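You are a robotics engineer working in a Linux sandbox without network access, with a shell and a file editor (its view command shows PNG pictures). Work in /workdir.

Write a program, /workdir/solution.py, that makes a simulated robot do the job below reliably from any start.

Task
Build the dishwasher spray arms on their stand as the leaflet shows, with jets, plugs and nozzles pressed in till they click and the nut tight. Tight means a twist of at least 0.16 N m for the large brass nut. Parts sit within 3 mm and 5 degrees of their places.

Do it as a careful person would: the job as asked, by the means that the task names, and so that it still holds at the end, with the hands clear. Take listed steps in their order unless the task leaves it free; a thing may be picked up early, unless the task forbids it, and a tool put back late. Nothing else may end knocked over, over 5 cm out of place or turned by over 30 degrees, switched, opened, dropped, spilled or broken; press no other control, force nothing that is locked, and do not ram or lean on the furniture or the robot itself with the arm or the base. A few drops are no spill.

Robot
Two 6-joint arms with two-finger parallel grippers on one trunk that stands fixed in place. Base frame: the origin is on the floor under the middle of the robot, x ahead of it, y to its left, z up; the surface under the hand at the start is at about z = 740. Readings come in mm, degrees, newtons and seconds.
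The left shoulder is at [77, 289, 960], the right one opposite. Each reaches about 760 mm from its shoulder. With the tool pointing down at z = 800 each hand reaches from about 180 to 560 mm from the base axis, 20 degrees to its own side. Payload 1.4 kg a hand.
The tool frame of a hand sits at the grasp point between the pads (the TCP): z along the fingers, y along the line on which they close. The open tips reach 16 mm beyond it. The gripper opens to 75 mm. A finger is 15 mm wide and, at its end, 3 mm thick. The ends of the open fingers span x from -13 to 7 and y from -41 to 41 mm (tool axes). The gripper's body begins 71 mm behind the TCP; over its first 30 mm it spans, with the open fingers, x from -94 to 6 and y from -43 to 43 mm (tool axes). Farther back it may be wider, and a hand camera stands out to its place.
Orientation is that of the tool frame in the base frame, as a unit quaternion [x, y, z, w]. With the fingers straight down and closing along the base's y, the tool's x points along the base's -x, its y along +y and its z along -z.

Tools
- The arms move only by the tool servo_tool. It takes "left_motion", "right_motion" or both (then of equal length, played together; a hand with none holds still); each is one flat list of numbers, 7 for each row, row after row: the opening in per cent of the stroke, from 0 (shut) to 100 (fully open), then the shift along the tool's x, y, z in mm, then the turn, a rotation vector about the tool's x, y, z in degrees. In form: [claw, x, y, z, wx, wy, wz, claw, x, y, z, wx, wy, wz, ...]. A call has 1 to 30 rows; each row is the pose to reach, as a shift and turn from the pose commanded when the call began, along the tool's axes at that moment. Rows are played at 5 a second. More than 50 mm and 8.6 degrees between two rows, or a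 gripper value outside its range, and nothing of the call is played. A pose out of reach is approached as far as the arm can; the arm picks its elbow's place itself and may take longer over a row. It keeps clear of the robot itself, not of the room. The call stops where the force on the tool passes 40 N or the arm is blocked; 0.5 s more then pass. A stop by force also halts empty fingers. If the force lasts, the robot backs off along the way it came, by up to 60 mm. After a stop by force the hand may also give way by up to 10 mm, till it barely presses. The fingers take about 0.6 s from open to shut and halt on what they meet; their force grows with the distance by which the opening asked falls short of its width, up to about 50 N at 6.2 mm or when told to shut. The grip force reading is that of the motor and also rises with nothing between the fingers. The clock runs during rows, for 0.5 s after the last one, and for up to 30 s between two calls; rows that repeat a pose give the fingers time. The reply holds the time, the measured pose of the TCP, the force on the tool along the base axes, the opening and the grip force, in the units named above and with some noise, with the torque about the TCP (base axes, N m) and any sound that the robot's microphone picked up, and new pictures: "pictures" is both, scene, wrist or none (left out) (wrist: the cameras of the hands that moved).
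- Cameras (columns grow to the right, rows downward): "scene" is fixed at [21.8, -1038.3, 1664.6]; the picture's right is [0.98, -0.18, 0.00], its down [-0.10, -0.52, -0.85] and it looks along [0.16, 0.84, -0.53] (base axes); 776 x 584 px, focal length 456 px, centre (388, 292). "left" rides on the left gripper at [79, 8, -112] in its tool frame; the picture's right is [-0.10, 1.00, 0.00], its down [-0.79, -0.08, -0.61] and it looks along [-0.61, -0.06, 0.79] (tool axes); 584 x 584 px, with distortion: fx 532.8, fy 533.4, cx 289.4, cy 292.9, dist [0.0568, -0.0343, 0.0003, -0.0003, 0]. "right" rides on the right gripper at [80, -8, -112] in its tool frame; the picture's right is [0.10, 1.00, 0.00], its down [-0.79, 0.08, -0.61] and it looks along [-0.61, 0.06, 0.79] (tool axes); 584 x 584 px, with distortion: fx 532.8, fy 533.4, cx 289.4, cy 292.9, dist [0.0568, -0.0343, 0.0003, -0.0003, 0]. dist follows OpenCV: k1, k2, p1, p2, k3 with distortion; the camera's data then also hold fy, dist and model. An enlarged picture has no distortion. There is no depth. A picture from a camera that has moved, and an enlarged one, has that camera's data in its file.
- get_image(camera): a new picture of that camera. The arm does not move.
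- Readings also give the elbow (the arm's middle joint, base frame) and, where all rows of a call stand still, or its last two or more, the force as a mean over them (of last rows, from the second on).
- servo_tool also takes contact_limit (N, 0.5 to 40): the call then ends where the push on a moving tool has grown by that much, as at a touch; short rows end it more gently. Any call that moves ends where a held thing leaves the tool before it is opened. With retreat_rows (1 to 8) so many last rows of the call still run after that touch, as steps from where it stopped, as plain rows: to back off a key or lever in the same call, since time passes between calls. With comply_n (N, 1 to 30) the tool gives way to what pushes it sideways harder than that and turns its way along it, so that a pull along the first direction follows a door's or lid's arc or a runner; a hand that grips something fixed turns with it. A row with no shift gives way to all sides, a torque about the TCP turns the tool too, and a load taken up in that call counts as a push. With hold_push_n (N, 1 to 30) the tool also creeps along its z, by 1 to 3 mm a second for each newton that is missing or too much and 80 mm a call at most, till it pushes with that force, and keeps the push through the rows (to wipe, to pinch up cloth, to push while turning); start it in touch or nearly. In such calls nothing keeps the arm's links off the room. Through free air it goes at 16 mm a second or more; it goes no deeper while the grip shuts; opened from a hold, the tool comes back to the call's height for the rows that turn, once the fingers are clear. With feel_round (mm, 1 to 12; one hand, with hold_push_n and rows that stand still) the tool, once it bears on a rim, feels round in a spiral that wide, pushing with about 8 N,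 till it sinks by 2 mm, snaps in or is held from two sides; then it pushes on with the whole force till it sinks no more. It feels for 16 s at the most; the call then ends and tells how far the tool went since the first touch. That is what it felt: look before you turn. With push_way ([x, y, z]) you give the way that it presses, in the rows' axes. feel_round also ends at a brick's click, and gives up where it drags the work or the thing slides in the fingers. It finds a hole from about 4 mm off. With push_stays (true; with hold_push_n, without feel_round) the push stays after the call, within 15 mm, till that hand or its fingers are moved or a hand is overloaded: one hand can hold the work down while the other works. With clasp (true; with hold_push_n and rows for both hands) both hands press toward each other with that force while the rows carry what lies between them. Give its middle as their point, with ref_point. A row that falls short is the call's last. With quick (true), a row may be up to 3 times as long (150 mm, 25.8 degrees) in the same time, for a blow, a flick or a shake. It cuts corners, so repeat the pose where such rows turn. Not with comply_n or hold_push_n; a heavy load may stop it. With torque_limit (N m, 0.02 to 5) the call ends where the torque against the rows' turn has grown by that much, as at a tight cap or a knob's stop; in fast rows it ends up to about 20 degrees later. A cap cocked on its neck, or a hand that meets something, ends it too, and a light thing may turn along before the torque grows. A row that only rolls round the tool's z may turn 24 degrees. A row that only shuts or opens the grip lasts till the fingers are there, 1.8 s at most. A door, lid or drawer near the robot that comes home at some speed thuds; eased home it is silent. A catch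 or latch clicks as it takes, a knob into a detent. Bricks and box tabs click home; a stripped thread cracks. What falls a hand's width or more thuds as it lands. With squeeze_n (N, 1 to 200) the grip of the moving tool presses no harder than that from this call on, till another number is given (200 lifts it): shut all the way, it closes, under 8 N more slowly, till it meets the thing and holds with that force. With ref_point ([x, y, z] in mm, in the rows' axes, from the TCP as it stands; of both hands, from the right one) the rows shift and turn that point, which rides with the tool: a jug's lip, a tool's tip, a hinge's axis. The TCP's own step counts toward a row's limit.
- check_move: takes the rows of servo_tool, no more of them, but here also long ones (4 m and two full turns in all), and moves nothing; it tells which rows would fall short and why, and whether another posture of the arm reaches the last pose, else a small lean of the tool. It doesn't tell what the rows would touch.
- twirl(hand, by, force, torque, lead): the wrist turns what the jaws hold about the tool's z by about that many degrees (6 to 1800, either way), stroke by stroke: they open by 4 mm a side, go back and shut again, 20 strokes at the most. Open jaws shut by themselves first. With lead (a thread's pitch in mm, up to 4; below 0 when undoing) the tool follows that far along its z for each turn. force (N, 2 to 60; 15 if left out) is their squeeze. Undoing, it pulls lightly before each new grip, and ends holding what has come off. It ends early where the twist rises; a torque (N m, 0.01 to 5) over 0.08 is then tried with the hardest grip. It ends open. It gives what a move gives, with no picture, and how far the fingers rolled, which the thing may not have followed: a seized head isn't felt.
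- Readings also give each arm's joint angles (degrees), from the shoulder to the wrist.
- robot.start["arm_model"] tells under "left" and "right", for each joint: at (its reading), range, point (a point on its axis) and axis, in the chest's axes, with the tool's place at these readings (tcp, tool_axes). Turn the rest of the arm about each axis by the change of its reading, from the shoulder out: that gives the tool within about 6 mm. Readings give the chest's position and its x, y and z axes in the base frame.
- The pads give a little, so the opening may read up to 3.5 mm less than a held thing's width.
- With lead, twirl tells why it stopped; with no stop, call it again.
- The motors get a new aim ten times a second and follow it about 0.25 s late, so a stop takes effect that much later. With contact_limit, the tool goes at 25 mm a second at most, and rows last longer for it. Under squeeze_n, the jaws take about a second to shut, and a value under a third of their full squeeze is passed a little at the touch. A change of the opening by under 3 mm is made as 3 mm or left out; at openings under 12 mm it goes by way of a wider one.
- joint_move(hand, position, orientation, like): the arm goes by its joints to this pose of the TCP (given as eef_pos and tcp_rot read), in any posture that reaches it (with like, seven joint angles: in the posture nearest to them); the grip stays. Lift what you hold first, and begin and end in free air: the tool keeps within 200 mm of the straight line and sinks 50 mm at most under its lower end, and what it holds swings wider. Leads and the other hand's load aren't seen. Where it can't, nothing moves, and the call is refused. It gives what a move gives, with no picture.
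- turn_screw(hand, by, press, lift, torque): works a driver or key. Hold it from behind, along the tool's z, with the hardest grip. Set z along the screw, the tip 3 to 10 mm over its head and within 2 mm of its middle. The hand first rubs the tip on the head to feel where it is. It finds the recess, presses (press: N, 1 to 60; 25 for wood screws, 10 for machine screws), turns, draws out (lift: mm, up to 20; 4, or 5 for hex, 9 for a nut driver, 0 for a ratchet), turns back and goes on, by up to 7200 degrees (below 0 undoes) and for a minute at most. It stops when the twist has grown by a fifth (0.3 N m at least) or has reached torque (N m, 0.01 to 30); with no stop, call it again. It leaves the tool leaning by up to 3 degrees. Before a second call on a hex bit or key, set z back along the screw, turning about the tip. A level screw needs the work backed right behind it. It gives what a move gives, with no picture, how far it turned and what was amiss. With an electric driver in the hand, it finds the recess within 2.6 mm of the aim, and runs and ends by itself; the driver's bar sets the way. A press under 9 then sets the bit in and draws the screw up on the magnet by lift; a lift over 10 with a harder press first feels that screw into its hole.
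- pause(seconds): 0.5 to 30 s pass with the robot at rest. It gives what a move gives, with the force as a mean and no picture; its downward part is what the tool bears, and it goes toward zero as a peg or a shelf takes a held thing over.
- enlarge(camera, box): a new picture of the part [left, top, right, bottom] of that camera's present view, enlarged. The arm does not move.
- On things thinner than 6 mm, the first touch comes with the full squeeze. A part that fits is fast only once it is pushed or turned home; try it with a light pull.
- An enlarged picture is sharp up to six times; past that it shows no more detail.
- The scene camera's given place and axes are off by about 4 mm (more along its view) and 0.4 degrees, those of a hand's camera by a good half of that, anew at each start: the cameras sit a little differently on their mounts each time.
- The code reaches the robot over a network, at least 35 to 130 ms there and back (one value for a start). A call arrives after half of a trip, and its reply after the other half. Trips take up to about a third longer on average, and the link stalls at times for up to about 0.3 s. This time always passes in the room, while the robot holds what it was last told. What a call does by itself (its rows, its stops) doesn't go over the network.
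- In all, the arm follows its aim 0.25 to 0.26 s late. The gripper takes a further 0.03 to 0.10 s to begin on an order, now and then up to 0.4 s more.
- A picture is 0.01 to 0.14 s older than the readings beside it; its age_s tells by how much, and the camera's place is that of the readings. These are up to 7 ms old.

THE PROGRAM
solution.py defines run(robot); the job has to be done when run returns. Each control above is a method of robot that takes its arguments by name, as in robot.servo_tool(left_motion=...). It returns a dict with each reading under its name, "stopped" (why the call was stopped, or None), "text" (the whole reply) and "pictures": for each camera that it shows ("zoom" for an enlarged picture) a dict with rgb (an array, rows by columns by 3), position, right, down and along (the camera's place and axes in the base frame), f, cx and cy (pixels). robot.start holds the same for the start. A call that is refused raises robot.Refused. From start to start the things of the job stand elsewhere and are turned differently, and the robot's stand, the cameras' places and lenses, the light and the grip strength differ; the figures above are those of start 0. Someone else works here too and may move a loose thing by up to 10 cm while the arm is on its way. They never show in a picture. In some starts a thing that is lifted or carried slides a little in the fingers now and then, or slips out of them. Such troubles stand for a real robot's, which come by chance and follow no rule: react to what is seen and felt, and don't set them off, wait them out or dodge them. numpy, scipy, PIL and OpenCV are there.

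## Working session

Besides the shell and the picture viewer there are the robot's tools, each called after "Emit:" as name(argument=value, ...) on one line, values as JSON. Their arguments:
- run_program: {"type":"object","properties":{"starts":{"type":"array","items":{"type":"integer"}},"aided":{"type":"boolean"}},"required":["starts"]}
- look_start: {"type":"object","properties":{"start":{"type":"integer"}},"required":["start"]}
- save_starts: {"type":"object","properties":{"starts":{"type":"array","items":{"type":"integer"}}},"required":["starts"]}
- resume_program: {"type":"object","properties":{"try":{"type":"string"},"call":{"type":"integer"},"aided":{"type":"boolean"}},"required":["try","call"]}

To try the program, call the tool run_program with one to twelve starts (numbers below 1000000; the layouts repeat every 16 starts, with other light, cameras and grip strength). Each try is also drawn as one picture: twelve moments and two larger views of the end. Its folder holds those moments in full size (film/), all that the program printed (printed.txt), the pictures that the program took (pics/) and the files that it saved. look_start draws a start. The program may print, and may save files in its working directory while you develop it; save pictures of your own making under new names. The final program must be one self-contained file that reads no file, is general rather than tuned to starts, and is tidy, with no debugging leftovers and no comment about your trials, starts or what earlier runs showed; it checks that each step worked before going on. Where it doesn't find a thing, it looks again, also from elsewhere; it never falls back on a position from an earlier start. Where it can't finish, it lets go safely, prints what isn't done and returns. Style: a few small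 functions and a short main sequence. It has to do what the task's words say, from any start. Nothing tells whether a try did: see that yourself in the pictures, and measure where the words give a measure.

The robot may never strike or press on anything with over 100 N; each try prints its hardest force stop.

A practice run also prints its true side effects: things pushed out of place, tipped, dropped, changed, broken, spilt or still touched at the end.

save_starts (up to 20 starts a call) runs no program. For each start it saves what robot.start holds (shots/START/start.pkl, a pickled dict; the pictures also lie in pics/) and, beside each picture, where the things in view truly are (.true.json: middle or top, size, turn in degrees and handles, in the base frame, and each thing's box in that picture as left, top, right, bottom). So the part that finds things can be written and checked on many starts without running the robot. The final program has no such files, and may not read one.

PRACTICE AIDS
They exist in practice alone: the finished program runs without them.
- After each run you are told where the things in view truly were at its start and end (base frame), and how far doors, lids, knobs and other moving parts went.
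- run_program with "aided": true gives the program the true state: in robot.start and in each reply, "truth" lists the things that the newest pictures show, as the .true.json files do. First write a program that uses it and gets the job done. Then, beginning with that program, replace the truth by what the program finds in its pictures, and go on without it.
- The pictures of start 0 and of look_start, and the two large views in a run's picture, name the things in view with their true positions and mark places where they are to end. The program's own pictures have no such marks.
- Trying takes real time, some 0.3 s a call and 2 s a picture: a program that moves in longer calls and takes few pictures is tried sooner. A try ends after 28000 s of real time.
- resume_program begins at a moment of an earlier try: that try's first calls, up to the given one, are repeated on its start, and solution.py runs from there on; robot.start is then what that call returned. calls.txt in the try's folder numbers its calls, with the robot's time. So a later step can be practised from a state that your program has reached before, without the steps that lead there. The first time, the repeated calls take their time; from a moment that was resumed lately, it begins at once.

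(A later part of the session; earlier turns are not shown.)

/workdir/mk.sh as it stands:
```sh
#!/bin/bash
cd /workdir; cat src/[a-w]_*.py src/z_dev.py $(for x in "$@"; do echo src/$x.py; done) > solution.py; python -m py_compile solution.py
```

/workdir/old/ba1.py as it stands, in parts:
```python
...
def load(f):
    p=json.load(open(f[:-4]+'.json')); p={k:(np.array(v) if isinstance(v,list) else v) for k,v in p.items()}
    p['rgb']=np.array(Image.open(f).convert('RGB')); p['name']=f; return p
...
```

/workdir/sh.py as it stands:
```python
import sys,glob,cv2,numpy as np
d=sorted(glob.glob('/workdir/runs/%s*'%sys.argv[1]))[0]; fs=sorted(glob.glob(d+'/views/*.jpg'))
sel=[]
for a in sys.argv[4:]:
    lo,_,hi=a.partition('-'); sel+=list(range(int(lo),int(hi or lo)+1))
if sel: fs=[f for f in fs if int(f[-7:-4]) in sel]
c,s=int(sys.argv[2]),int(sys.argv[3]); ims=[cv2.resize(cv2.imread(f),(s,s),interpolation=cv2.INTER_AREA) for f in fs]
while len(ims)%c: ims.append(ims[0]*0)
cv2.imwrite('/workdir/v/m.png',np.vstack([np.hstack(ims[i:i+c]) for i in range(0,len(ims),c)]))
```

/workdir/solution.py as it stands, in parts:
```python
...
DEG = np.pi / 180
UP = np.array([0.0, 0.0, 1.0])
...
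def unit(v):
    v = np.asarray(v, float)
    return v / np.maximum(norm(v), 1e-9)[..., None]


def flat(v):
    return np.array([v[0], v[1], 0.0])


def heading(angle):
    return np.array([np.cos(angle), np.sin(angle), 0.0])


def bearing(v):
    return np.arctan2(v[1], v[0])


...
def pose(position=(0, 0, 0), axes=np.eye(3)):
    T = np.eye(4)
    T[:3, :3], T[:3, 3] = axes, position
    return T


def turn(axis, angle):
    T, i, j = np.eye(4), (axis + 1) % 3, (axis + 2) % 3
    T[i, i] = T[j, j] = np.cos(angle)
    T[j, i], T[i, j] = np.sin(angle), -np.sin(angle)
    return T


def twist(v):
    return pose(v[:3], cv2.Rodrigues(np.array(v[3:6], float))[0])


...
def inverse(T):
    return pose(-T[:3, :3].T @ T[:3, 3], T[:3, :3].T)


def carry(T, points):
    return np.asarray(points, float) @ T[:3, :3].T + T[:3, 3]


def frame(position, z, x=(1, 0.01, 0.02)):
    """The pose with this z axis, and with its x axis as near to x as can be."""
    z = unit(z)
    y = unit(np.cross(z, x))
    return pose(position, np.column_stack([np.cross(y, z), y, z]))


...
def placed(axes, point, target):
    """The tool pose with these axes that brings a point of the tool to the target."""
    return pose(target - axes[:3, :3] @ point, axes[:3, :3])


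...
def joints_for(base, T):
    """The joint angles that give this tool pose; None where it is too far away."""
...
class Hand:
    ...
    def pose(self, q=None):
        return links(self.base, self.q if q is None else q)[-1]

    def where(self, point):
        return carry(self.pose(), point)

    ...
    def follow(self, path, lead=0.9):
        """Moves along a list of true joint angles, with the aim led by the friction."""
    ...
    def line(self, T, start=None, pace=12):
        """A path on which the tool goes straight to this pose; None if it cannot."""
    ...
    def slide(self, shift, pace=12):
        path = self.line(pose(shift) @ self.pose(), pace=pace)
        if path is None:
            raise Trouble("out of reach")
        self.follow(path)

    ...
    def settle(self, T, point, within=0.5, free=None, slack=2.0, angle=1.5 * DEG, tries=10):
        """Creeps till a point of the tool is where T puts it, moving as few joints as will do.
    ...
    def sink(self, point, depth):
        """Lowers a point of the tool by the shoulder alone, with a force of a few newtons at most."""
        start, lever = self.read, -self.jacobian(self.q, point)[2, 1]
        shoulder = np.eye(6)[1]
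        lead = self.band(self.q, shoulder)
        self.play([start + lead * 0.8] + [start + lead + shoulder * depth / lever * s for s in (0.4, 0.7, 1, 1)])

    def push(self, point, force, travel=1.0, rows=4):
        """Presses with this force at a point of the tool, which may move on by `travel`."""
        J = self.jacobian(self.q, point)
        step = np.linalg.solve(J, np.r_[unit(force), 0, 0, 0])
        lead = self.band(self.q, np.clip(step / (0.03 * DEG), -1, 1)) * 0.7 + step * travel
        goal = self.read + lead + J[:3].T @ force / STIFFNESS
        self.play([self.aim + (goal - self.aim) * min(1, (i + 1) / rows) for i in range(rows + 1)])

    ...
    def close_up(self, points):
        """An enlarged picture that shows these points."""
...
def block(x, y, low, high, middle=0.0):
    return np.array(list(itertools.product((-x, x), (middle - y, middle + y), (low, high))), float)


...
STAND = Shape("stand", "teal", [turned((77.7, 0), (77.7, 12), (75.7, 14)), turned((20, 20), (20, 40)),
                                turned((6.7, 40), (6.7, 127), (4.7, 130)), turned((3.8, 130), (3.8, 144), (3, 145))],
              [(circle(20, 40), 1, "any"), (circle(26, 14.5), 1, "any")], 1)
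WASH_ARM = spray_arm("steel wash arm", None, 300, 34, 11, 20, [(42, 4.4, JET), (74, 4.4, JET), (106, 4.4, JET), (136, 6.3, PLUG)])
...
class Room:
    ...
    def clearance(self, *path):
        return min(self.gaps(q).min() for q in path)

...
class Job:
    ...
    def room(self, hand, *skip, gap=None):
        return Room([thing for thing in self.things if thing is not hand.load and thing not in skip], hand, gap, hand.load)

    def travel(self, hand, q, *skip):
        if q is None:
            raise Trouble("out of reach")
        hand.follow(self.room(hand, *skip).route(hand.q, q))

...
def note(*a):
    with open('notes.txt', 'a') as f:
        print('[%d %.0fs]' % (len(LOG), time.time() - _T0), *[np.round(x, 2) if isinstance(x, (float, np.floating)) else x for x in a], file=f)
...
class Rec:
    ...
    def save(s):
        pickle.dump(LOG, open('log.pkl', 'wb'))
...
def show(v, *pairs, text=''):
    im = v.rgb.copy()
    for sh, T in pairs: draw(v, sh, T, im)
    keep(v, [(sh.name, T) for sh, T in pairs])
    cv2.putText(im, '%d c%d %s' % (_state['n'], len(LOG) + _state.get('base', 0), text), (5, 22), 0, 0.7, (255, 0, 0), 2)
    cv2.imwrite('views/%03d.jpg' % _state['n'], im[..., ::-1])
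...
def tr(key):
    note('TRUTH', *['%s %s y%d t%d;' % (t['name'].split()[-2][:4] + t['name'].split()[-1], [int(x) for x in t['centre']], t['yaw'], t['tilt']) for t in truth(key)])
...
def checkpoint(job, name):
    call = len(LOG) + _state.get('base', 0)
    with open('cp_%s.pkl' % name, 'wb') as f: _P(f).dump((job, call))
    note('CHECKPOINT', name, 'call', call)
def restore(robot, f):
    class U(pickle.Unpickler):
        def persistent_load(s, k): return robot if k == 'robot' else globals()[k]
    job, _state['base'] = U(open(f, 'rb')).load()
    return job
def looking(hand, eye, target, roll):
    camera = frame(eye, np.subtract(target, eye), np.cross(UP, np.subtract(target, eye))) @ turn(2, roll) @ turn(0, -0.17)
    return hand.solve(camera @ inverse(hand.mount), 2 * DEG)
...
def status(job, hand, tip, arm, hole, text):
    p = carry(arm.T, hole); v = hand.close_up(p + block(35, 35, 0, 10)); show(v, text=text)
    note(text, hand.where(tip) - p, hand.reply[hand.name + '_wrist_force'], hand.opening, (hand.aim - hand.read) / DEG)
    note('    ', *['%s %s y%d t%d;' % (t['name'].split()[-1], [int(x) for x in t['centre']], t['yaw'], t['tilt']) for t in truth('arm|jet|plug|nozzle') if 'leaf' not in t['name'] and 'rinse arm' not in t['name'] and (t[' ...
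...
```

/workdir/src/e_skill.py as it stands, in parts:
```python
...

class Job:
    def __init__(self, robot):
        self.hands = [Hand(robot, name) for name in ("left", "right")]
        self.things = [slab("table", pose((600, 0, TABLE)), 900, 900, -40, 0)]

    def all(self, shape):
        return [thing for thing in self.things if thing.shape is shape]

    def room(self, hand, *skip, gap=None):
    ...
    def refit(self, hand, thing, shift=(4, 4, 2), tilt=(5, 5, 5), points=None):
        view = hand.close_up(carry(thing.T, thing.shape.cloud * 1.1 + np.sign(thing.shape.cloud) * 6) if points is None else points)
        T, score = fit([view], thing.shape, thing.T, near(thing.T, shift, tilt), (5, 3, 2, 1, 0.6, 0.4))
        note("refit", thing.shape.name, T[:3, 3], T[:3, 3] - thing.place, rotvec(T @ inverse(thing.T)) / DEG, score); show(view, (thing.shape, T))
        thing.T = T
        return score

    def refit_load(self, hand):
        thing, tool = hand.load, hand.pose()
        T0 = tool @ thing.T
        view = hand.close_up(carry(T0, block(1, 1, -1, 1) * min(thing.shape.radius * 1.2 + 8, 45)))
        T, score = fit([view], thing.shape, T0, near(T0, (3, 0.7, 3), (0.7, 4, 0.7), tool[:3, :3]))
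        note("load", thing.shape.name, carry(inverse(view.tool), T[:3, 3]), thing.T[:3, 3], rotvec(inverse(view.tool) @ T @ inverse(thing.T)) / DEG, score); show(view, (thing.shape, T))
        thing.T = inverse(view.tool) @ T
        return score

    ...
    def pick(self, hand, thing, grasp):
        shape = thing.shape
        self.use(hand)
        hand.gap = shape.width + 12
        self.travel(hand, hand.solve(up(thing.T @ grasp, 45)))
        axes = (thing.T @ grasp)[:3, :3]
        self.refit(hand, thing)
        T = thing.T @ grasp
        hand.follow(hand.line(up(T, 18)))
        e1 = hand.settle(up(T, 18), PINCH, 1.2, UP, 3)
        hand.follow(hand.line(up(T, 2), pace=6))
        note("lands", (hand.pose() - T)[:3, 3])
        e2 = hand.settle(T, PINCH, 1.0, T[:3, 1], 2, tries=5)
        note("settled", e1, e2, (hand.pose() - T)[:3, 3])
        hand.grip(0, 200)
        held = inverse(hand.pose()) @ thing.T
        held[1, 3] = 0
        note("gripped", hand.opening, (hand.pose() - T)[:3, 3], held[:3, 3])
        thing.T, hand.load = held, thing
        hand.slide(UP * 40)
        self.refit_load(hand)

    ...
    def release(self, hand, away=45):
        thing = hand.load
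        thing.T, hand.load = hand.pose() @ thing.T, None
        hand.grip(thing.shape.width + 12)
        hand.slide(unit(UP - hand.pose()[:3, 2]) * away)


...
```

View /workdir/v/m.png

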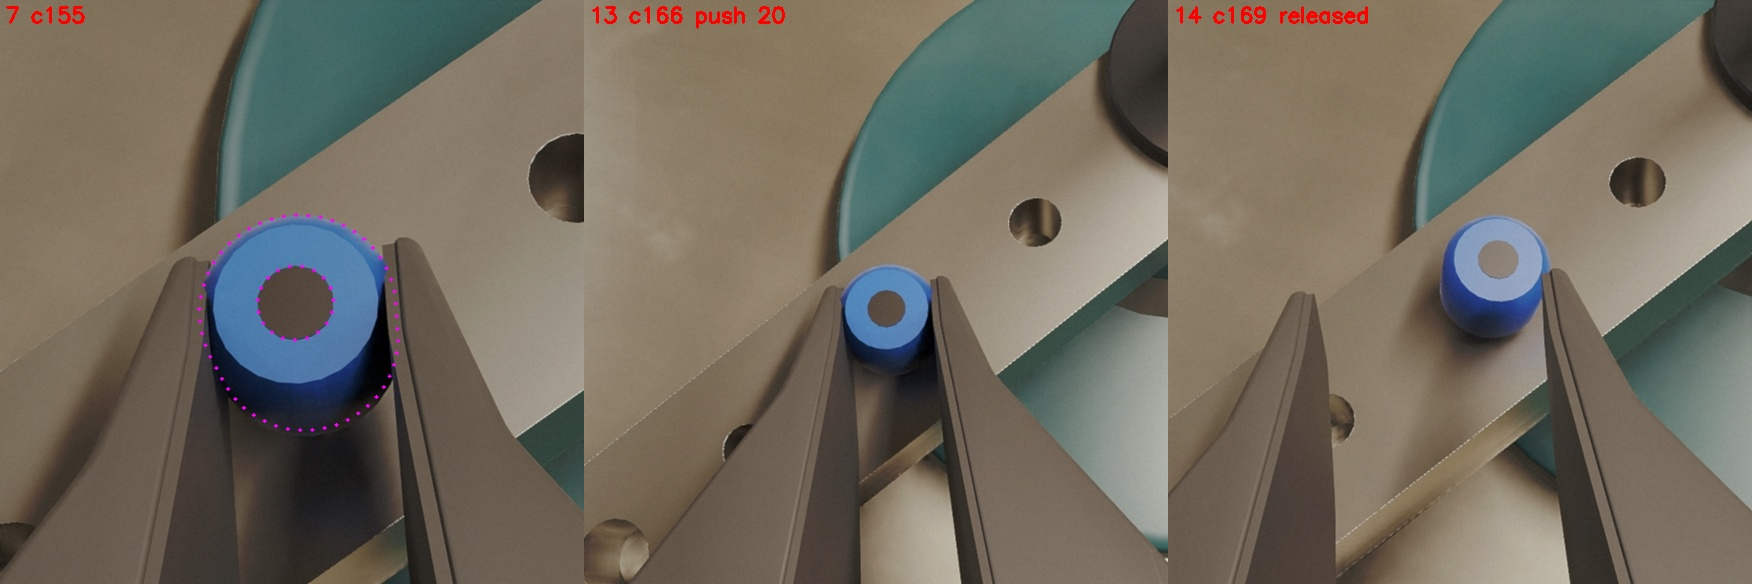

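```bash
cd /workdir; python - <<'E'
s=open('src/e_skill.py').read()
s=s.replace('''        T0 = tool @ thing.T
        view''','''        T0 = tool @ pinched(thing.T)
        view''')
s=s.replace('''        held = inverse(hand.pose()) @ thing.T
        held[1, 3] = 0
''','''        held = pinched(inverse(hand.pose()) @ thing.T)
''')
s=s.replace('''class Job:''','''def pinched(held):
    """A pose in the tool's frame as the jaws leave it: in the middle, and square to the pads."""
    return frame(held[:3, 3] * (1, 0, 1), held[:3, 2] * (1, 0, 1), held[:3, 0])


class Job:''')
open('src/e_skill.py','w').write(s)
E
cat > src/x7.py <<'E'
def align(job, hand, arm, hole, azimuth, pretilt):
    thing = hand.load; tip = lambda: carry(thing.T, UP * thing.shape.bottom)
    out = unit(flat(carry(arm.T, hole) - arm.place))
    def tool(shift):
        held = thing.T
        goal = twist([0, 0, 0, *np.cross(UP, out) * pretilt]) @ turn(2, azimuth - bearing(inverse(held)[:3, 1]) + np.pi / 2)
        return placed(goal @ inverse(held), tip(), carry(arm.T, hole) + shift)
    job.refit_load(hand)
    hand.slide(UP * 15); hand.follow(hand.line(tool(UP * 12)))
    for height in (7, 2.5):
        job.refit_load(hand)
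        job.refit(hand, arm, (2, 2, 1.5), (0.7, 0.7, 3), carry(arm.T, hole + block(50, 25, 0, 0)))
        arc = hand.arc(tip())
        note('settle', hand.settle(tool(arc / arc[2] * height), tip(), 0.4, arc, 1.2, angle=0.8 * DEG, tries=6), arc, hand.q / DEG)
    note('tip rel hole', hand.where(tip()) - carry(arm.T, hole), 'axis', (hand.pose() @ thing.T)[:3, 2], out); tr('wash arm|' + thing.shape.name[-3:])
    return tip()
def run(robot):
    rb = Rec(robot, 1200)
    try:
        job = restore(rb, '/workdir/runs/014_start0/cp_hover.pkl'); L, R = job.hands; hand = L
        arm = job.all(WASH_ARM)[0]; stand = job.all(STAND)[0]; jet = L.load
        hole = np.array([74., 0, 7])
        tip = align(job, hand, arm, hole, bearing(arm.T[:3, 1]) + 10 * DEG, 3.5 * DEG); checkpoint(job, 'hover')
        hand.sink(tip, 9); status(job, hand, tip, arm, hole, 'sink')
        for F in (4, 8, 12, 16, 20):
            hand.push(tip, -UP * F); status(job, hand, tip, arm, hole, 'push %d' % F)
            if hand.sounds: break
        hand.push(tip, -UP * 1)
        job.release(hand); status(job, hand, tip, arm, hole, 'released')
    except Exception as e:
        import traceback; note(traceback.format_exc()[-700:])
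    finally:
        rb.save()
E
./mk.sh x4 x5 x6 x7;cat > t.py <<'E'
exec(open('solution.py').read())
job=restore(None,'runs/014_start0/cp_hover.pkl'); L=job.hands[0]; arm = job.all(WASH_ARM)[0]; held=pinched(L.load.T)
for d in (0,10,20,-20):
    az=bearing(arm.T[:3,1])+d*DEG
    T=pose(carry(arm.T,(74,0,25)))@turn(2,az-bearing(inverse(held)[:3,1])+np.pi/2)@inverse(held); print(az/DEG,T[:3,2],joints_for(L.base,T)/DEG)
E
python t.py
```

```text
Traceback (most recent call last):
  File "/workdir/t.py", line 5, in <module>
    T=pose(carry(arm.T,(74,0,25)))@turn(2,az-bearing(inverse(held)[:3,1])+np.pi/2)@inverse(held); print(az/DEG,T[:3,2],joints_for(L.base,T)/DEG)
                                                                                                                       ~~~~~~~~~~~~~~~~~~~~^~~~
TypeError: unsupported operand type(s) for /: 'NoneType' and 'float'
```

```bash
cd /workdir; sed -i 's/for d in (0,10,20,-20)/for d in (-10,-15,-20,-25,-30)/; s/joints_for(L.base,T)\/DEG/np.degrees(joints_for(L.base,T)) if joints_for(L.base,T) is not None else None/' t.py; python t.py
```

```text
-134.3049875290906 [ 0.51  0.52 -0.68] None
-139.30498752909062 [ 0.56  0.48 -0.68] None
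-144.30498752909062 [ 0.6   0.43 -0.68] [-57.49  77.81 -56.47  72.08  47.09  85.32]
-149.30498752909062 [ 0.63  0.37 -0.68] [-57.51  68.62 -37.86  57.3   47.15  92.65]
-154.3049875290906 [ 0.66  0.32 -0.68] [-57.38  62.55 -25.49  45.53  46.73 100.13]
```

```bash
cd /workdir; sed -i 's/+ 10 \* DEG, 3.5/- 28 * DEG, 3.5/' src/x7.py; ./mk.sh x4 x5 x6 x7
```

```text
(no output)
```

Emit:
resume_program(try="014_start0", call=156, aided=true)

```text
start 0: the program ran to its end; ended at 278 s after 35 calls; force stops 0; side effects: none; picture: runs/016_start0/film.png
truly, at the start (base frame, mm): spray arm stand middle [532.0, -80.0, 812.0], turned 69.0 degrees; white bearing ring middle [462.0, -483.0, 745.0], turned -6.0 degrees; steel wash arm middle [388.0, -60.0, 765.0], turned -90.0 degrees; orange spacer middle [407.0, -417.0, 763.0], turned 139.0 degrees; green rinse arm middle [325.0, -60.0, 762.0], turned -90.0 degrees; white bearing ring middle [596.0, -492.0, 745.0], turned -46.0 degrees; blue wash jet middle [502.0, 267.0, 756.0], turned -151.0 degrees; red end plug middle [433.0, 153.0, 758.0], turned -26.0 degrees; red end plug middle [332.0, 195.0, 750.0], turned 69.0 degrees; yellow rinse nozzle middle [335.0, -339.0, 747.0], turned 101.0 degrees; yellow rinse nozzle middle [359.0, -438.0, 747.0], turned 58.0 degrees; yellow rinse nozzle middle [562.0, -270.0, 755.0], turned -163.0 degrees; yellow rinse nozzle middle [463.0, -312.0, 755.0], turned 164.0 degrees; large brass nut middle [471.0, -257.0, 755.0], turned 147.0 degrees; arm rest board middle [358.0, -60.0, 747.0], turned -90.0 degrees; wash jet board middle [471.0, 233.0, 750.0], turned -93.0 degrees
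truly, at the end (base frame, mm): spray arm stand middle [532.0, -80.0, 812.0], turned 69.0 degrees; steel wash arm middle [533.0, -80.0, 801.0], turned 149.0 degrees; orange spacer middle [407.0, -417.0, 763.0], turned 139.0 degrees; green rinse arm middle [325.0, -60.0, 762.0], turned -90.0 degrees; white bearing ring middle [596.0, -492.0, 745.0], turned -46.0 degrees; blue wash jet middle [471.0, -41.0, 814.0], turned 14.0 degrees; red end plug middle [433.0, 153.0, 758.0], turned -26.0 degrees; red end plug middle [332.0, 195.0, 750.0], turned 69.0 degrees; yellow rinse nozzle middle [335.0, -339.0, 747.0], turned 101.0 degrees; yellow rinse nozzle middle [359.0, -438.0, 747.0], turned 58.0 degrees; yellow rinse nozzle middle [562.0, -270.0, 755.0], turned -163.0 degrees; yellow rinse nozzle middle [463.0, -312.0, 755.0], turned 164.0 degrees; large brass nut middle [471.0, -257.0, 755.0], turned 147.0 degrees; arm rest board middle [358.0, -60.0, 747.0], turned -90.0 degrees; wash jet board middle [471.0, 233.0, 750.0], turned -93.0 degrees; spray arm leaflet middle [755.0, 11.0, 873.0], turned -88.0 degrees
truly, parts that move: brown carton back bottom flap turns from 90 (shut) to 0 (open) degrees: 0 at the start, 0 to 0 on the way, 0 at the end
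```

```bash
cd /workdir; cat runs/016_start0/notes.txt | cut -c1-170; python sh.py 016 6 280
```

```text
[1 40s] load blue jet [ 0.68 -0.44 12.67] [ 0.73 -0.49 12.63] [-0.35 -0.14 -0.34] 0.61
[4 44s] load blue jet [ 0.45 -0.5  13.  ] [ 0.68 -0.44 12.67] [ 0.22 -0.19  0.23] 0.57
[5 46s] refit steel wash arm [531.24 -79.36 801.73] [-0.62 -0.15  0.19] [ 0.26 -0.15  0.06] 0.6
[11 52s] settle 0.44 [-0.16  0.25 -0.96] [-58.    63.24 -26.19  44.89  49.23  96.94]
[12 53s] load blue jet [ 0.4  -0.51 13.06] [ 0.45 -0.5  13.  ] [ 0.09 -0.15  0.11] 0.59
[13 55s] refit steel wash arm [531.44 -79.05 801.56] [ 0.2   0.31 -0.17] [0.26 0.16 0.09] 0.61
[19 61s] settle 0.46 [-0.15  0.25 -0.96] [-57.95  63.87 -26.15  44.59  49.23  96.24]
[19 61s] tip rel hole [ 0.26 -0.    1.05] axis [-0.05  0.03  1.  ] [-0.83  0.56  0.  ]
[19 61s] TRUTH washarm [532, -80, 801] y147 t0; washjet [470, -42, 826] y13 t4;
[19 61s] CHECKPOINT hover call 175
[21 64s] sink [ 0.36 -0.13 -1.72] [-0.3, 0.9, 3.1] 14.3 [ 0.06  2.19  0.23 -0.    0.   -0.26]
[21 64s]      stand [532, -80, 812] y69 t0; arm [532, -80, 801] y147 t0; jet [469, -39, 818] y13 t3;
[23 67s] push 4 [ 0.43 -0.37 -6.98] [0.6, 1.2, 4.6] 14.3 [ 0.07  2.21  1.05  0.13 -3.45 -0.05]
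[23 67s]      stand [532, -80, 812] y69 t0; arm [532, -80, 802] y148 t4; jet [469, -40, 813] y13 t3;
[25 71s] push 8 [  0.05  -0.87 -11.76] [-1.3, 1.9, 9.8] 14.3 [ 0.03  3.74  1.66  0.53 -7.06 -0.06]
[25 71s]      stand [532, -80, 812] y69 t0; arm [532, -80, 802] y148 t5; jet [469, -40, 810] y13 t3;
[27 74s] push 12 [ -0.38  -1.05 -14.61] [-0.8, 1.6, 13.1] 14.3 [  0.07   5.38   2.19   0.99 -10.99  -0.18]
[27 74s]      stand [532, -80, 812] y69 t0; arm [532, -80, 802] y148 t5; jet [469, -40, 808] y13 t3;
[29 77s] push 16 [ -1.13  -0.43 -17.06] [-0.3, -0.2, 19.0] 14.3 [  0.     7.04   2.7    1.48 -14.73  -0.16]
[29 77s]      stand [532, -80, 812] y69 t0; arm [532, -80, 802] y148 t5; jet [469, -40, 808] y13 t3;
[31 80s] push 20 [ -1.41  -0.58 -17.42] [-2.0, 1.9, 23.3] 14.3 [  0.07   8.22   3.56   1.92 -18.78  -0.21]
[31 80s]      stand [532, -80, 812] y69 t0; arm [532, -80, 802] y148 t5; jet [469, -40, 808] y13 t4;
[35 86s] released [-17.96  -8.95  24.71] [1.4, 0.9, -2.7] 28.3 [-0.2  -2.67 -0.1   0.54  0.28 -0.36]
[35 86s]      stand [532, -80, 812] y69 t0; arm [533, -80, 801] y149 t0; jet [471, -41, 814] y14 t10;
```

View /workdir/v/m.png

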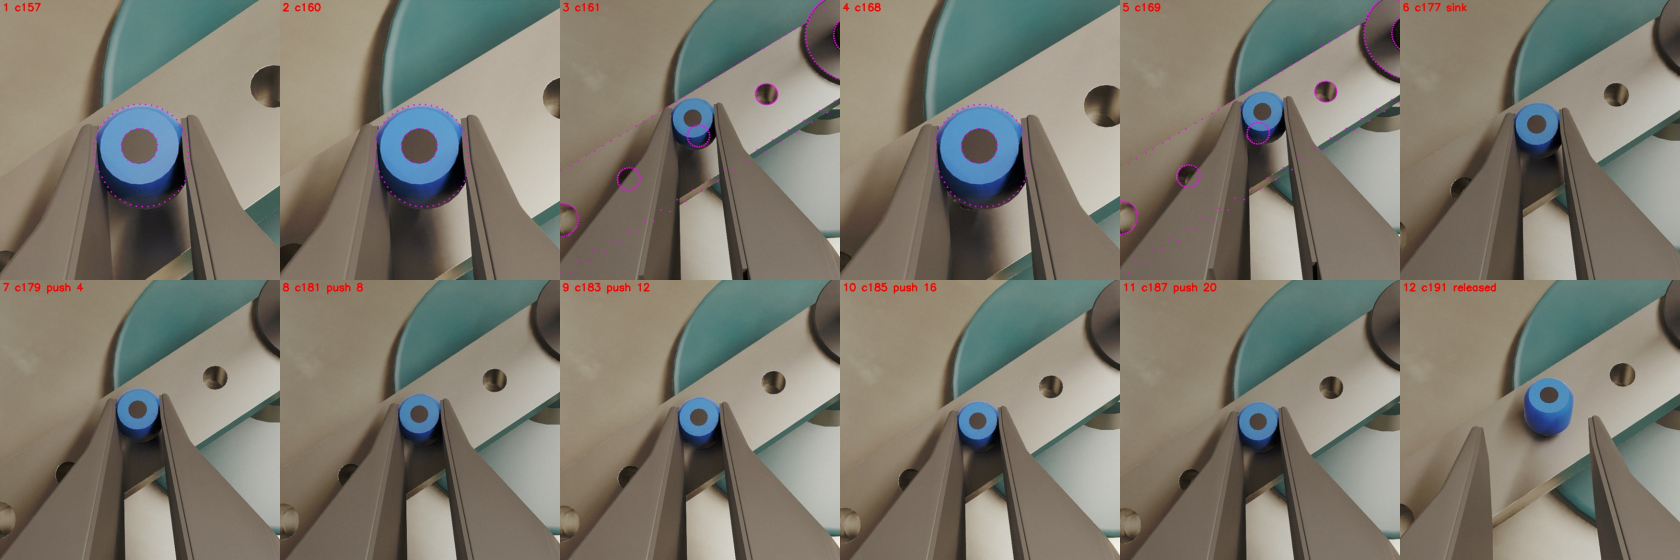

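```bash
cd /workdir; sed -n 16,24p runs/010_start0/notes.txt | cut -c1-200; ls runs/016_start0/film; cat > t.py <<'E'
exec(open('solution.py').read())
job=restore(None,'runs/016_start0/cp_hover.pkl'); L=job.hands[0]; print(L.load.T); print(L.pose())
E
python t.py
```

```text
[31 64s] blue wash jet [600.0, 256.0, 748.0] 111.0 90
[31 64s] blue wash jet [566.0, 290.0, 756.0] -176.0 90
[31 64s] CHECKPOINT cal call 31
[31 66s] plans [(np.float64(1.1), 'right', -40), (np.float64(1.16), 'right', -35), (np.float64(1.23), 'right', -30), (np.float64(1.26), 'right', 45), (np.float64(1.32), 'right', -25), (np.float64(1.45
[33 75s] refit white ring [ 461.39 -483.73  744.62] [-0.61 -0.73 -0.38] [ 7.45 -2.72  0.4 ] 0.75
[35 77s] lands [ 1.47 -0.25  7.02]
[40 80s] settled 0.41 5.85 [ 2.92 -1.53  5.55]
[41 82s] gripped 32.2 [ 2.72 -1.63  7.34] [-4.55  0.   16.45]
[43 85s] load white ring [-1.68 -0.01 16.18] [-4.55  0.   16.45] [0.25 5.35 0.32] 0.81
00_205s.png
01_215s.png
02_215s.png
03_227s.png
04_227s.png
05_240s.png
06_240s.png
07_252s.png
08_252s.png
09_267s.png
10_267s.png
11_278s.png
[[ 0.67 -0.05  0.74  0.4 ]
 [-0.08 -1.    0.   -0.51]
 [ 0.74 -0.06 -0.67 13.06]
 [ 0.    0.    0.    1.  ]]
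[[  0.55   0.47   0.69 460.66]
 [  0.34  -0.88   0.33 -41.83]
 [  0.76   0.05  -0.65 831.81]
 [  0.     0.     0.     1.  ]]
```

View /workdir/runs/016_start0/film.png

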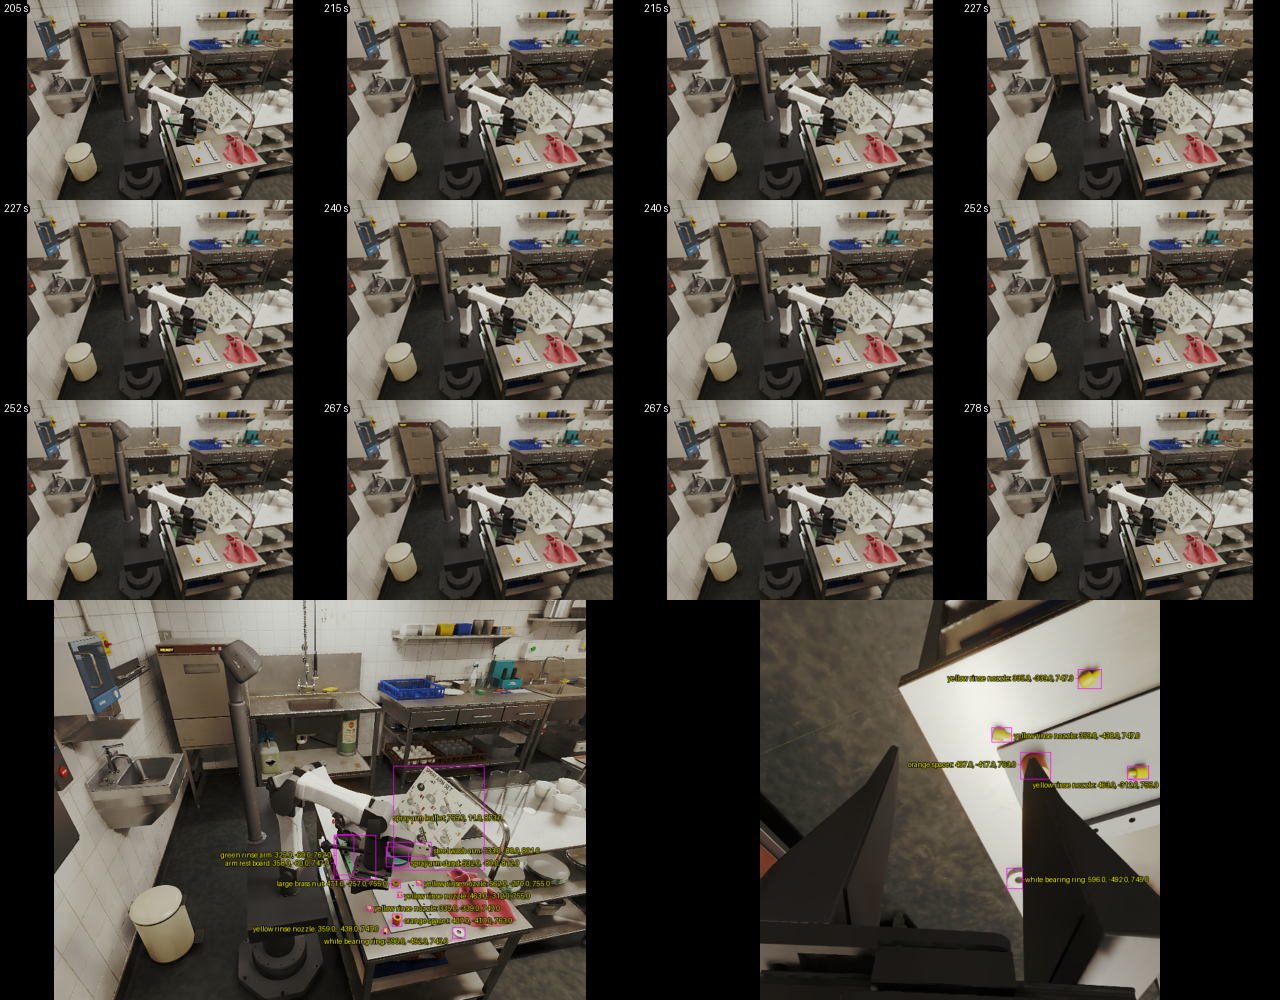

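```bash
cd /workdir; python - <<'E'
s=open('src/x7.py').read()
open('src/x6.py','a').write(s[:s.index('def run(')]+'''
def spy(job, hand, p, direction, distance=260):
    best = []
    for el, roll in itertools.product((3, 8, 15), range(-90, 91, 15)):
        q = looking(hand, p + unit(heading(direction) + UP * np.tan(el * DEG)) * distance, p, roll * DEG)
        if q is not None and job.room(hand).clearance(q) > 8: best.append((el + abs(roll) / 100, q))
    return min(best, key=lambda b: b[0])[1] if best else None
''')
E
cat > src/x7.py <<'E'
def run(robot):
    rb = Rec(robot, 1200)
    try:
        job = restore(rb, '/workdir/runs/016_start0/cp_hover.pkl'); L, R = job.hands; hand = L
        arm = job.all(WASH_ARM)[0]; stand = job.all(STAND)[0]; jet = L.load
        hole = np.array([74., 0, 7]); tip = carry(jet.T, UP * -15); p = carry(arm.T, hole)
        R.gap = 75; job.travel(R, spy(job, R, p, -75 * DEG, 270)); checkpoint(job, 'spy')
        def st(t): status(job, hand, tip, arm, hole, t); show(R.close_up(p + block(25, 25, -10, 20)), text=t)
        hand.sink(tip, 9); st('sink')
        for F in (8, 16, 20, 23, 26, 29, 32):
            hand.push(tip, -UP * F); st('push %d' % F)
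            if hand.sounds: break
        hand.push(tip, -UP * 1)
        job.release(hand); st('released')
    except Exception as e:
        import traceback; note(traceback.format_exc()[-300:])
    finally:
        rb.save()
E
./mk.sh x4 x5 x6 x7;cat > t.py <<'E'
exec(open('solution.py').read())
job=restore(None,'runs/016_start0/cp_hover.pkl'); L,R=job.hands; arm = job.all(WASH_ARM)[0]; p=carry(arm.T,(74,0,7))
for d in range(-130,-50,10):
    q=spy(job,R,p,d*DEG,270); print(d,q is not None and (R.pose(q)[:3,3],(R.pose(q)@R.mount)[:3,3]))
E
python t.py
```

```text
-130 (array([ 381.67, -140.21,  832.02]), array([ 296.87, -243.94,  821.74]))
-120 (array([ 400.87, -154.01,  832.02]), array([ 335.37, -270.9 ,  821.74]))
-110 (array([ 422.17, -164.28,  832.02]), array([ 377.96, -290.76,  821.74]))
-100 (array([ 444.93, -170.69,  832.02]), array([ 423.36, -302.93,  821.74]))
-90 (array([ 468.46, -173.05,  832.02]), array([ 470.18, -307.03,  821.74]))
-80 (array([ 492.05, -171.29,  832.02]), array([ 517.  , -302.93,  821.74]))
-70 False
-60 False
```

```bash
cd /workdir; sed -i 's/-75 \* DEG, 270/-95 * DEG, 270/' src/x7.py; ./mk.sh x4 x5 x6 x7
```

```text
(no output)
```

Emit:
resume_program(try="016_start0", call=175, aided=true)

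```text
start 0: the program ran to its end; ended at 266 s after 1 calls; force stops 0; side effects: sa jet0 is still touched; picture: runs/017_start0/film.png
truly, at the start (base frame, mm): spray arm stand middle [532.0, -80.0, 812.0], turned 69.0 degrees; white bearing ring middle [462.0, -483.0, 745.0], turned -6.0 degrees; steel wash arm middle [388.0, -60.0, 765.0], turned -90.0 degrees; orange spacer middle [407.0, -417.0, 763.0], turned 139.0 degrees; green rinse arm middle [325.0, -60.0, 762.0], turned -90.0 degrees; white bearing ring middle [596.0, -492.0, 745.0], turned -46.0 degrees; blue wash jet middle [502.0, 267.0, 756.0], turned -151.0 degrees; red end plug middle [433.0, 153.0, 758.0], turned -26.0 degrees; red end plug middle [332.0, 195.0, 750.0], turned 69.0 degrees; yellow rinse nozzle middle [335.0, -339.0, 747.0], turned 101.0 degrees; yellow rinse nozzle middle [359.0, -438.0, 747.0], turned 58.0 degrees; yellow rinse nozzle middle [562.0, -270.0, 755.0], turned -163.0 degrees; yellow rinse nozzle middle [463.0, -312.0, 755.0], turned 164.0 degrees; large brass nut middle [471.0, -257.0, 755.0], turned 147.0 degrees; arm rest board middle [358.0, -60.0, 747.0], turned -90.0 degrees; wash jet board middle [471.0, 233.0, 750.0], turned -93.0 degrees
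truly, at the end (base frame, mm): spray arm stand middle [532.0, -80.0, 812.0], turned 69.0 degrees; white bearing ring middle [532.0, -80.0, 785.0], turned -133.0 degrees; steel wash arm middle [532.0, -80.0, 801.0], turned 147.0 degrees; orange spacer middle [407.0, -417.0, 763.0], turned 139.0 degrees; green rinse arm middle [325.0, -60.0, 762.0], turned -90.0 degrees; white bearing ring middle [596.0, -492.0, 745.0], turned -46.0 degrees; blue wash jet middle [470.0, -40.0, 822.0], turned 13.0 degrees; red end plug middle [433.0, 153.0, 758.0], turned -26.0 degrees; yellow rinse nozzle middle [335.0, -339.0, 747.0], turned 101.0 degrees; yellow rinse nozzle middle [359.0, -438.0, 747.0], turned 58.0 degrees; yellow rinse nozzle middle [562.0, -270.0, 755.0], turned -163.0 degrees; yellow rinse nozzle middle [463.0, -312.0, 755.0], turned 164.0 degrees; large brass nut middle [471.0, -257.0, 755.0], turned 147.0 degrees; arm rest board middle [358.0, -60.0, 747.0], turned -90.0 degrees; rinse nozzle board middle [470.0, -350.0, 750.0], turned -90.0 degrees; spray arm leaflet middle [755.0, 11.0, 873.0], turned -88.0 degrees
```

```bash
cd /workdir; cat runs/017_start0/notes.txt | cut -c1-170; python sh.py 017 4 400 2 4 6 8 10 12 14 16 18
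```

```text
[1 22s] STOP stopped in row 19 (left hand): the arm was blocked (arm near the other arm); the commanded pose is now the measured one
[1 22s] TEXT stops so far: 1
[1 22s] TEXT stopped in row 19 (left hand): the arm was blocked (arm near the other arm); the commanded pose is now the measured one
[1 22s] ^^^^^^^^^^^^^^^^^^
  File "solution.py", line 228, in play
    raise Trouble(f"the {self.name} arm was stopped: {reply['stopped']}")
<run_path>.Trouble: the right arm was stopped: stopped in row 19 (left hand): the arm was blocked (arm near the other arm); the commanded pose is now the measured one
Traceback (most recent call last):
  File "/workdir/sh.py", line 9, in <module>
    cv2.imwrite('/workdir/v/m.png',np.vstack([np.hstack(ims[i:i+c]) for i in range(0,len(ims),c)]))
                                   ~~~~~~~~~^^^^^^^^^^^^^^^^^^^^^^^^^^^^^^^^^^^^^^^^^^^^^^^^^^^^^^
ValueError: need at least one array to concatenate
```

View /workdir/v/m.png

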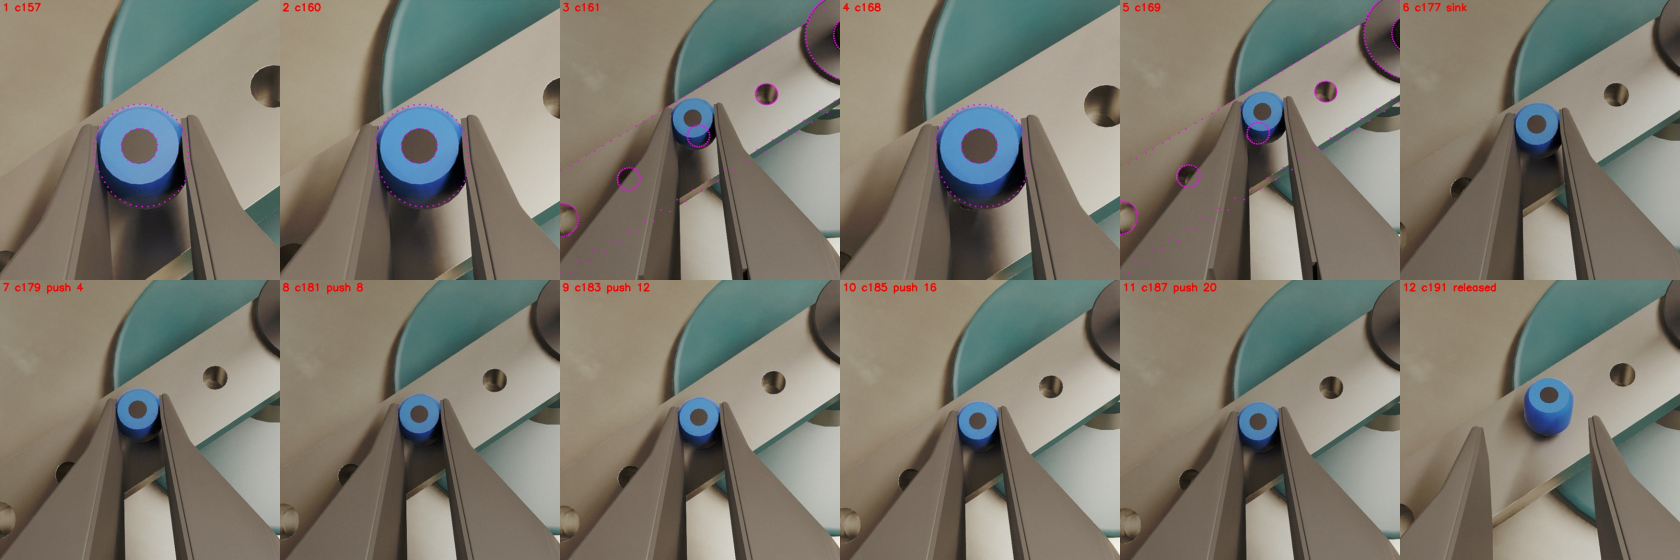

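```bash
cd /workdir; sed -i 's/-95 \* DEG, 270/-90 * DEG, 390/' src/x7.py; ./mk.sh x4 x5 x6 x7; sed -i 's/d\*DEG,270/d*DEG,390/; s/range(-130,-50,10)/(-100,-90,-85)/' t.py; python t.py
```

```text
-100 (array([ 424.12, -288.7 ,  838.3 ]), array([ 402.55, -420.94,  828.02]))
-90 (array([ 468.46, -289.24,  860.45]), array([ 470.18, -423.6 ,  861.89]))
-85 False
```

Emit:
resume_program(try="016_start0", call=175, aided=true)

```text
start 0: the program ran to its end; ended at 280 s after 17 calls; force stops 0; side effects: sa wash is still touched; sa jet0 is still touched; picture: runs/018_start0/film.png
truly, at the start (base frame, mm): spray arm stand middle [532.0, -80.0, 812.0], turned 69.0 degrees; white bearing ring middle [462.0, -483.0, 745.0], turned -6.0 degrees; steel wash arm middle [388.0, -60.0, 765.0], turned -90.0 degrees; orange spacer middle [407.0, -417.0, 763.0], turned 139.0 degrees; green rinse arm middle [325.0, -60.0, 762.0], turned -90.0 degrees; white bearing ring middle [596.0, -492.0, 745.0], turned -46.0 degrees; blue wash jet middle [502.0, 267.0, 756.0], turned -151.0 degrees; red end plug middle [433.0, 153.0, 758.0], turned -26.0 degrees; red end plug middle [332.0, 195.0, 750.0], turned 69.0 degrees; yellow rinse nozzle middle [335.0, -339.0, 747.0], turned 101.0 degrees; yellow rinse nozzle middle [359.0, -438.0, 747.0], turned 58.0 degrees; yellow rinse nozzle middle [562.0, -270.0, 755.0], turned -163.0 degrees; yellow rinse nozzle middle [463.0, -312.0, 755.0], turned 164.0 degrees; large brass nut middle [471.0, -257.0, 755.0], turned 147.0 degrees; arm rest board middle [358.0, -60.0, 747.0], turned -90.0 degrees; wash jet board middle [471.0, 233.0, 750.0], turned -93.0 degrees
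truly, at the end (base frame, mm): spray arm stand middle [532.0, -80.0, 812.0], turned 69.0 degrees; white bearing ring middle [532.0, -80.0, 786.0], turned -133.0 degrees; steel wash arm middle [532.0, -80.0, 802.0], turned 148.0 degrees; orange spacer middle [407.0, -417.0, 763.0], turned 139.0 degrees; green rinse arm middle [325.0, -60.0, 762.0], turned -90.0 degrees; white bearing ring middle [596.0, -492.0, 745.0], turned -46.0 degrees; blue wash jet middle [469.0, -40.0, 808.0], turned 13.0 degrees; blue wash jet middle [502.0, 267.0, 756.0], turned -151.0 degrees; yellow rinse nozzle middle [335.0, -339.0, 747.0], turned 101.0 degrees; yellow rinse nozzle middle [359.0, -438.0, 747.0], turned 58.0 degrees; yellow rinse nozzle middle [463.0, -312.0, 755.0], turned 164.0 degrees; large brass nut middle [471.0, -257.0, 755.0], turned 147.0 degrees; arm rest board middle [358.0, -60.0, 747.0], turned -90.0 degrees; rinse nozzle board middle [470.0, -350.0, 750.0], turned -90.0 degrees; wash jet board middle [471.0, 233.0, 750.0], turned -93.0 degrees; spray arm leaflet middle [755.0, 11.0, 873.0], turned -88.0 degrees
```

```bash
cd /workdir; cat runs/018_start0/notes.txt | cut -c1-170; python sh.py 018 4 400 2 4 6 8 10 12 14 16 18
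```

```text
[1 6s] CHECKPOINT spy call 176
[3 10s] sink [ 0.33  0.13 -3.14] [-0.7, 3.1, 3.2] 14.3 [ 0.07  1.97  0.36  0.07 -0.07 -0.24]
[3 10s]      stand [532, -80, 812] y69 t0; arm [532, -80, 801] y147 t1; jet [469, -39, 816] y13 t3;
[6 15s] push 8 [  0.01  -0.22 -10.3 ] [0.0, 1.8, 7.8] 14.3 [ 0.07  3.56  1.52  0.92 -6.9  -0.11]
[6 15s]      stand [532, -80, 812] y69 t0; arm [532, -80, 802] y147 t4; jet [469, -39, 811] y13 t3;
[9 19s] push 16 [ -0.76  -0.14 -15.69] [-0.7, 1.3, 17.2] 14.3 [  0.07   6.59   2.85   1.76 -14.56  -0.21]
[9 19s]      stand [532, -80, 812] y69 t0; arm [532, -80, 802] y148 t5; jet [469, -40, 808] y13 t3;
[12 24s] push 20 [ -1.38   0.18 -17.52] [-1.7, -0.3, 22.1] 14.3 [  0.03   8.32   3.45   2.   -18.57  -0.24]
[12 24s]      stand [532, -80, 812] y69 t0; arm [532, -80, 802] y148 t5; jet [469, -40, 808] y13 t3;
[15 28s] push 23 [ -1.89   1.34 -19.79] [-1.2, 2.4, 26.2] 14.3 [  0.05   9.1    4.13   2.1  -21.81  -0.03]
[15 28s]      stand [532, -80, 812] y69 t0; arm [532, -80, 802] y148 t5; jet [469, -40, 808] y13 t4;
[17 32s] STOP stopped in row 5 (left hand): the arm was blocked (hand on something outside); the commanded pose is now the measured one
[17 32s] TEXT stops so far: 1
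[17 32s] TEXT stopped in row 5 (left hand): the arm was blocked (hand on something outside); the commanded pose is now the measured one
[17 32s] ^^^^^^^^^^^^^^^^^
  File "solution.py", line 228, in play
    raise Trouble(f"the {self.name} arm was stopped: {reply['stopped']}")
<run_path>.Trouble: the left arm was stopped: stopped in row 5 (left hand): the arm was blocked (hand on something outside); the commanded pose is now the measured one
```

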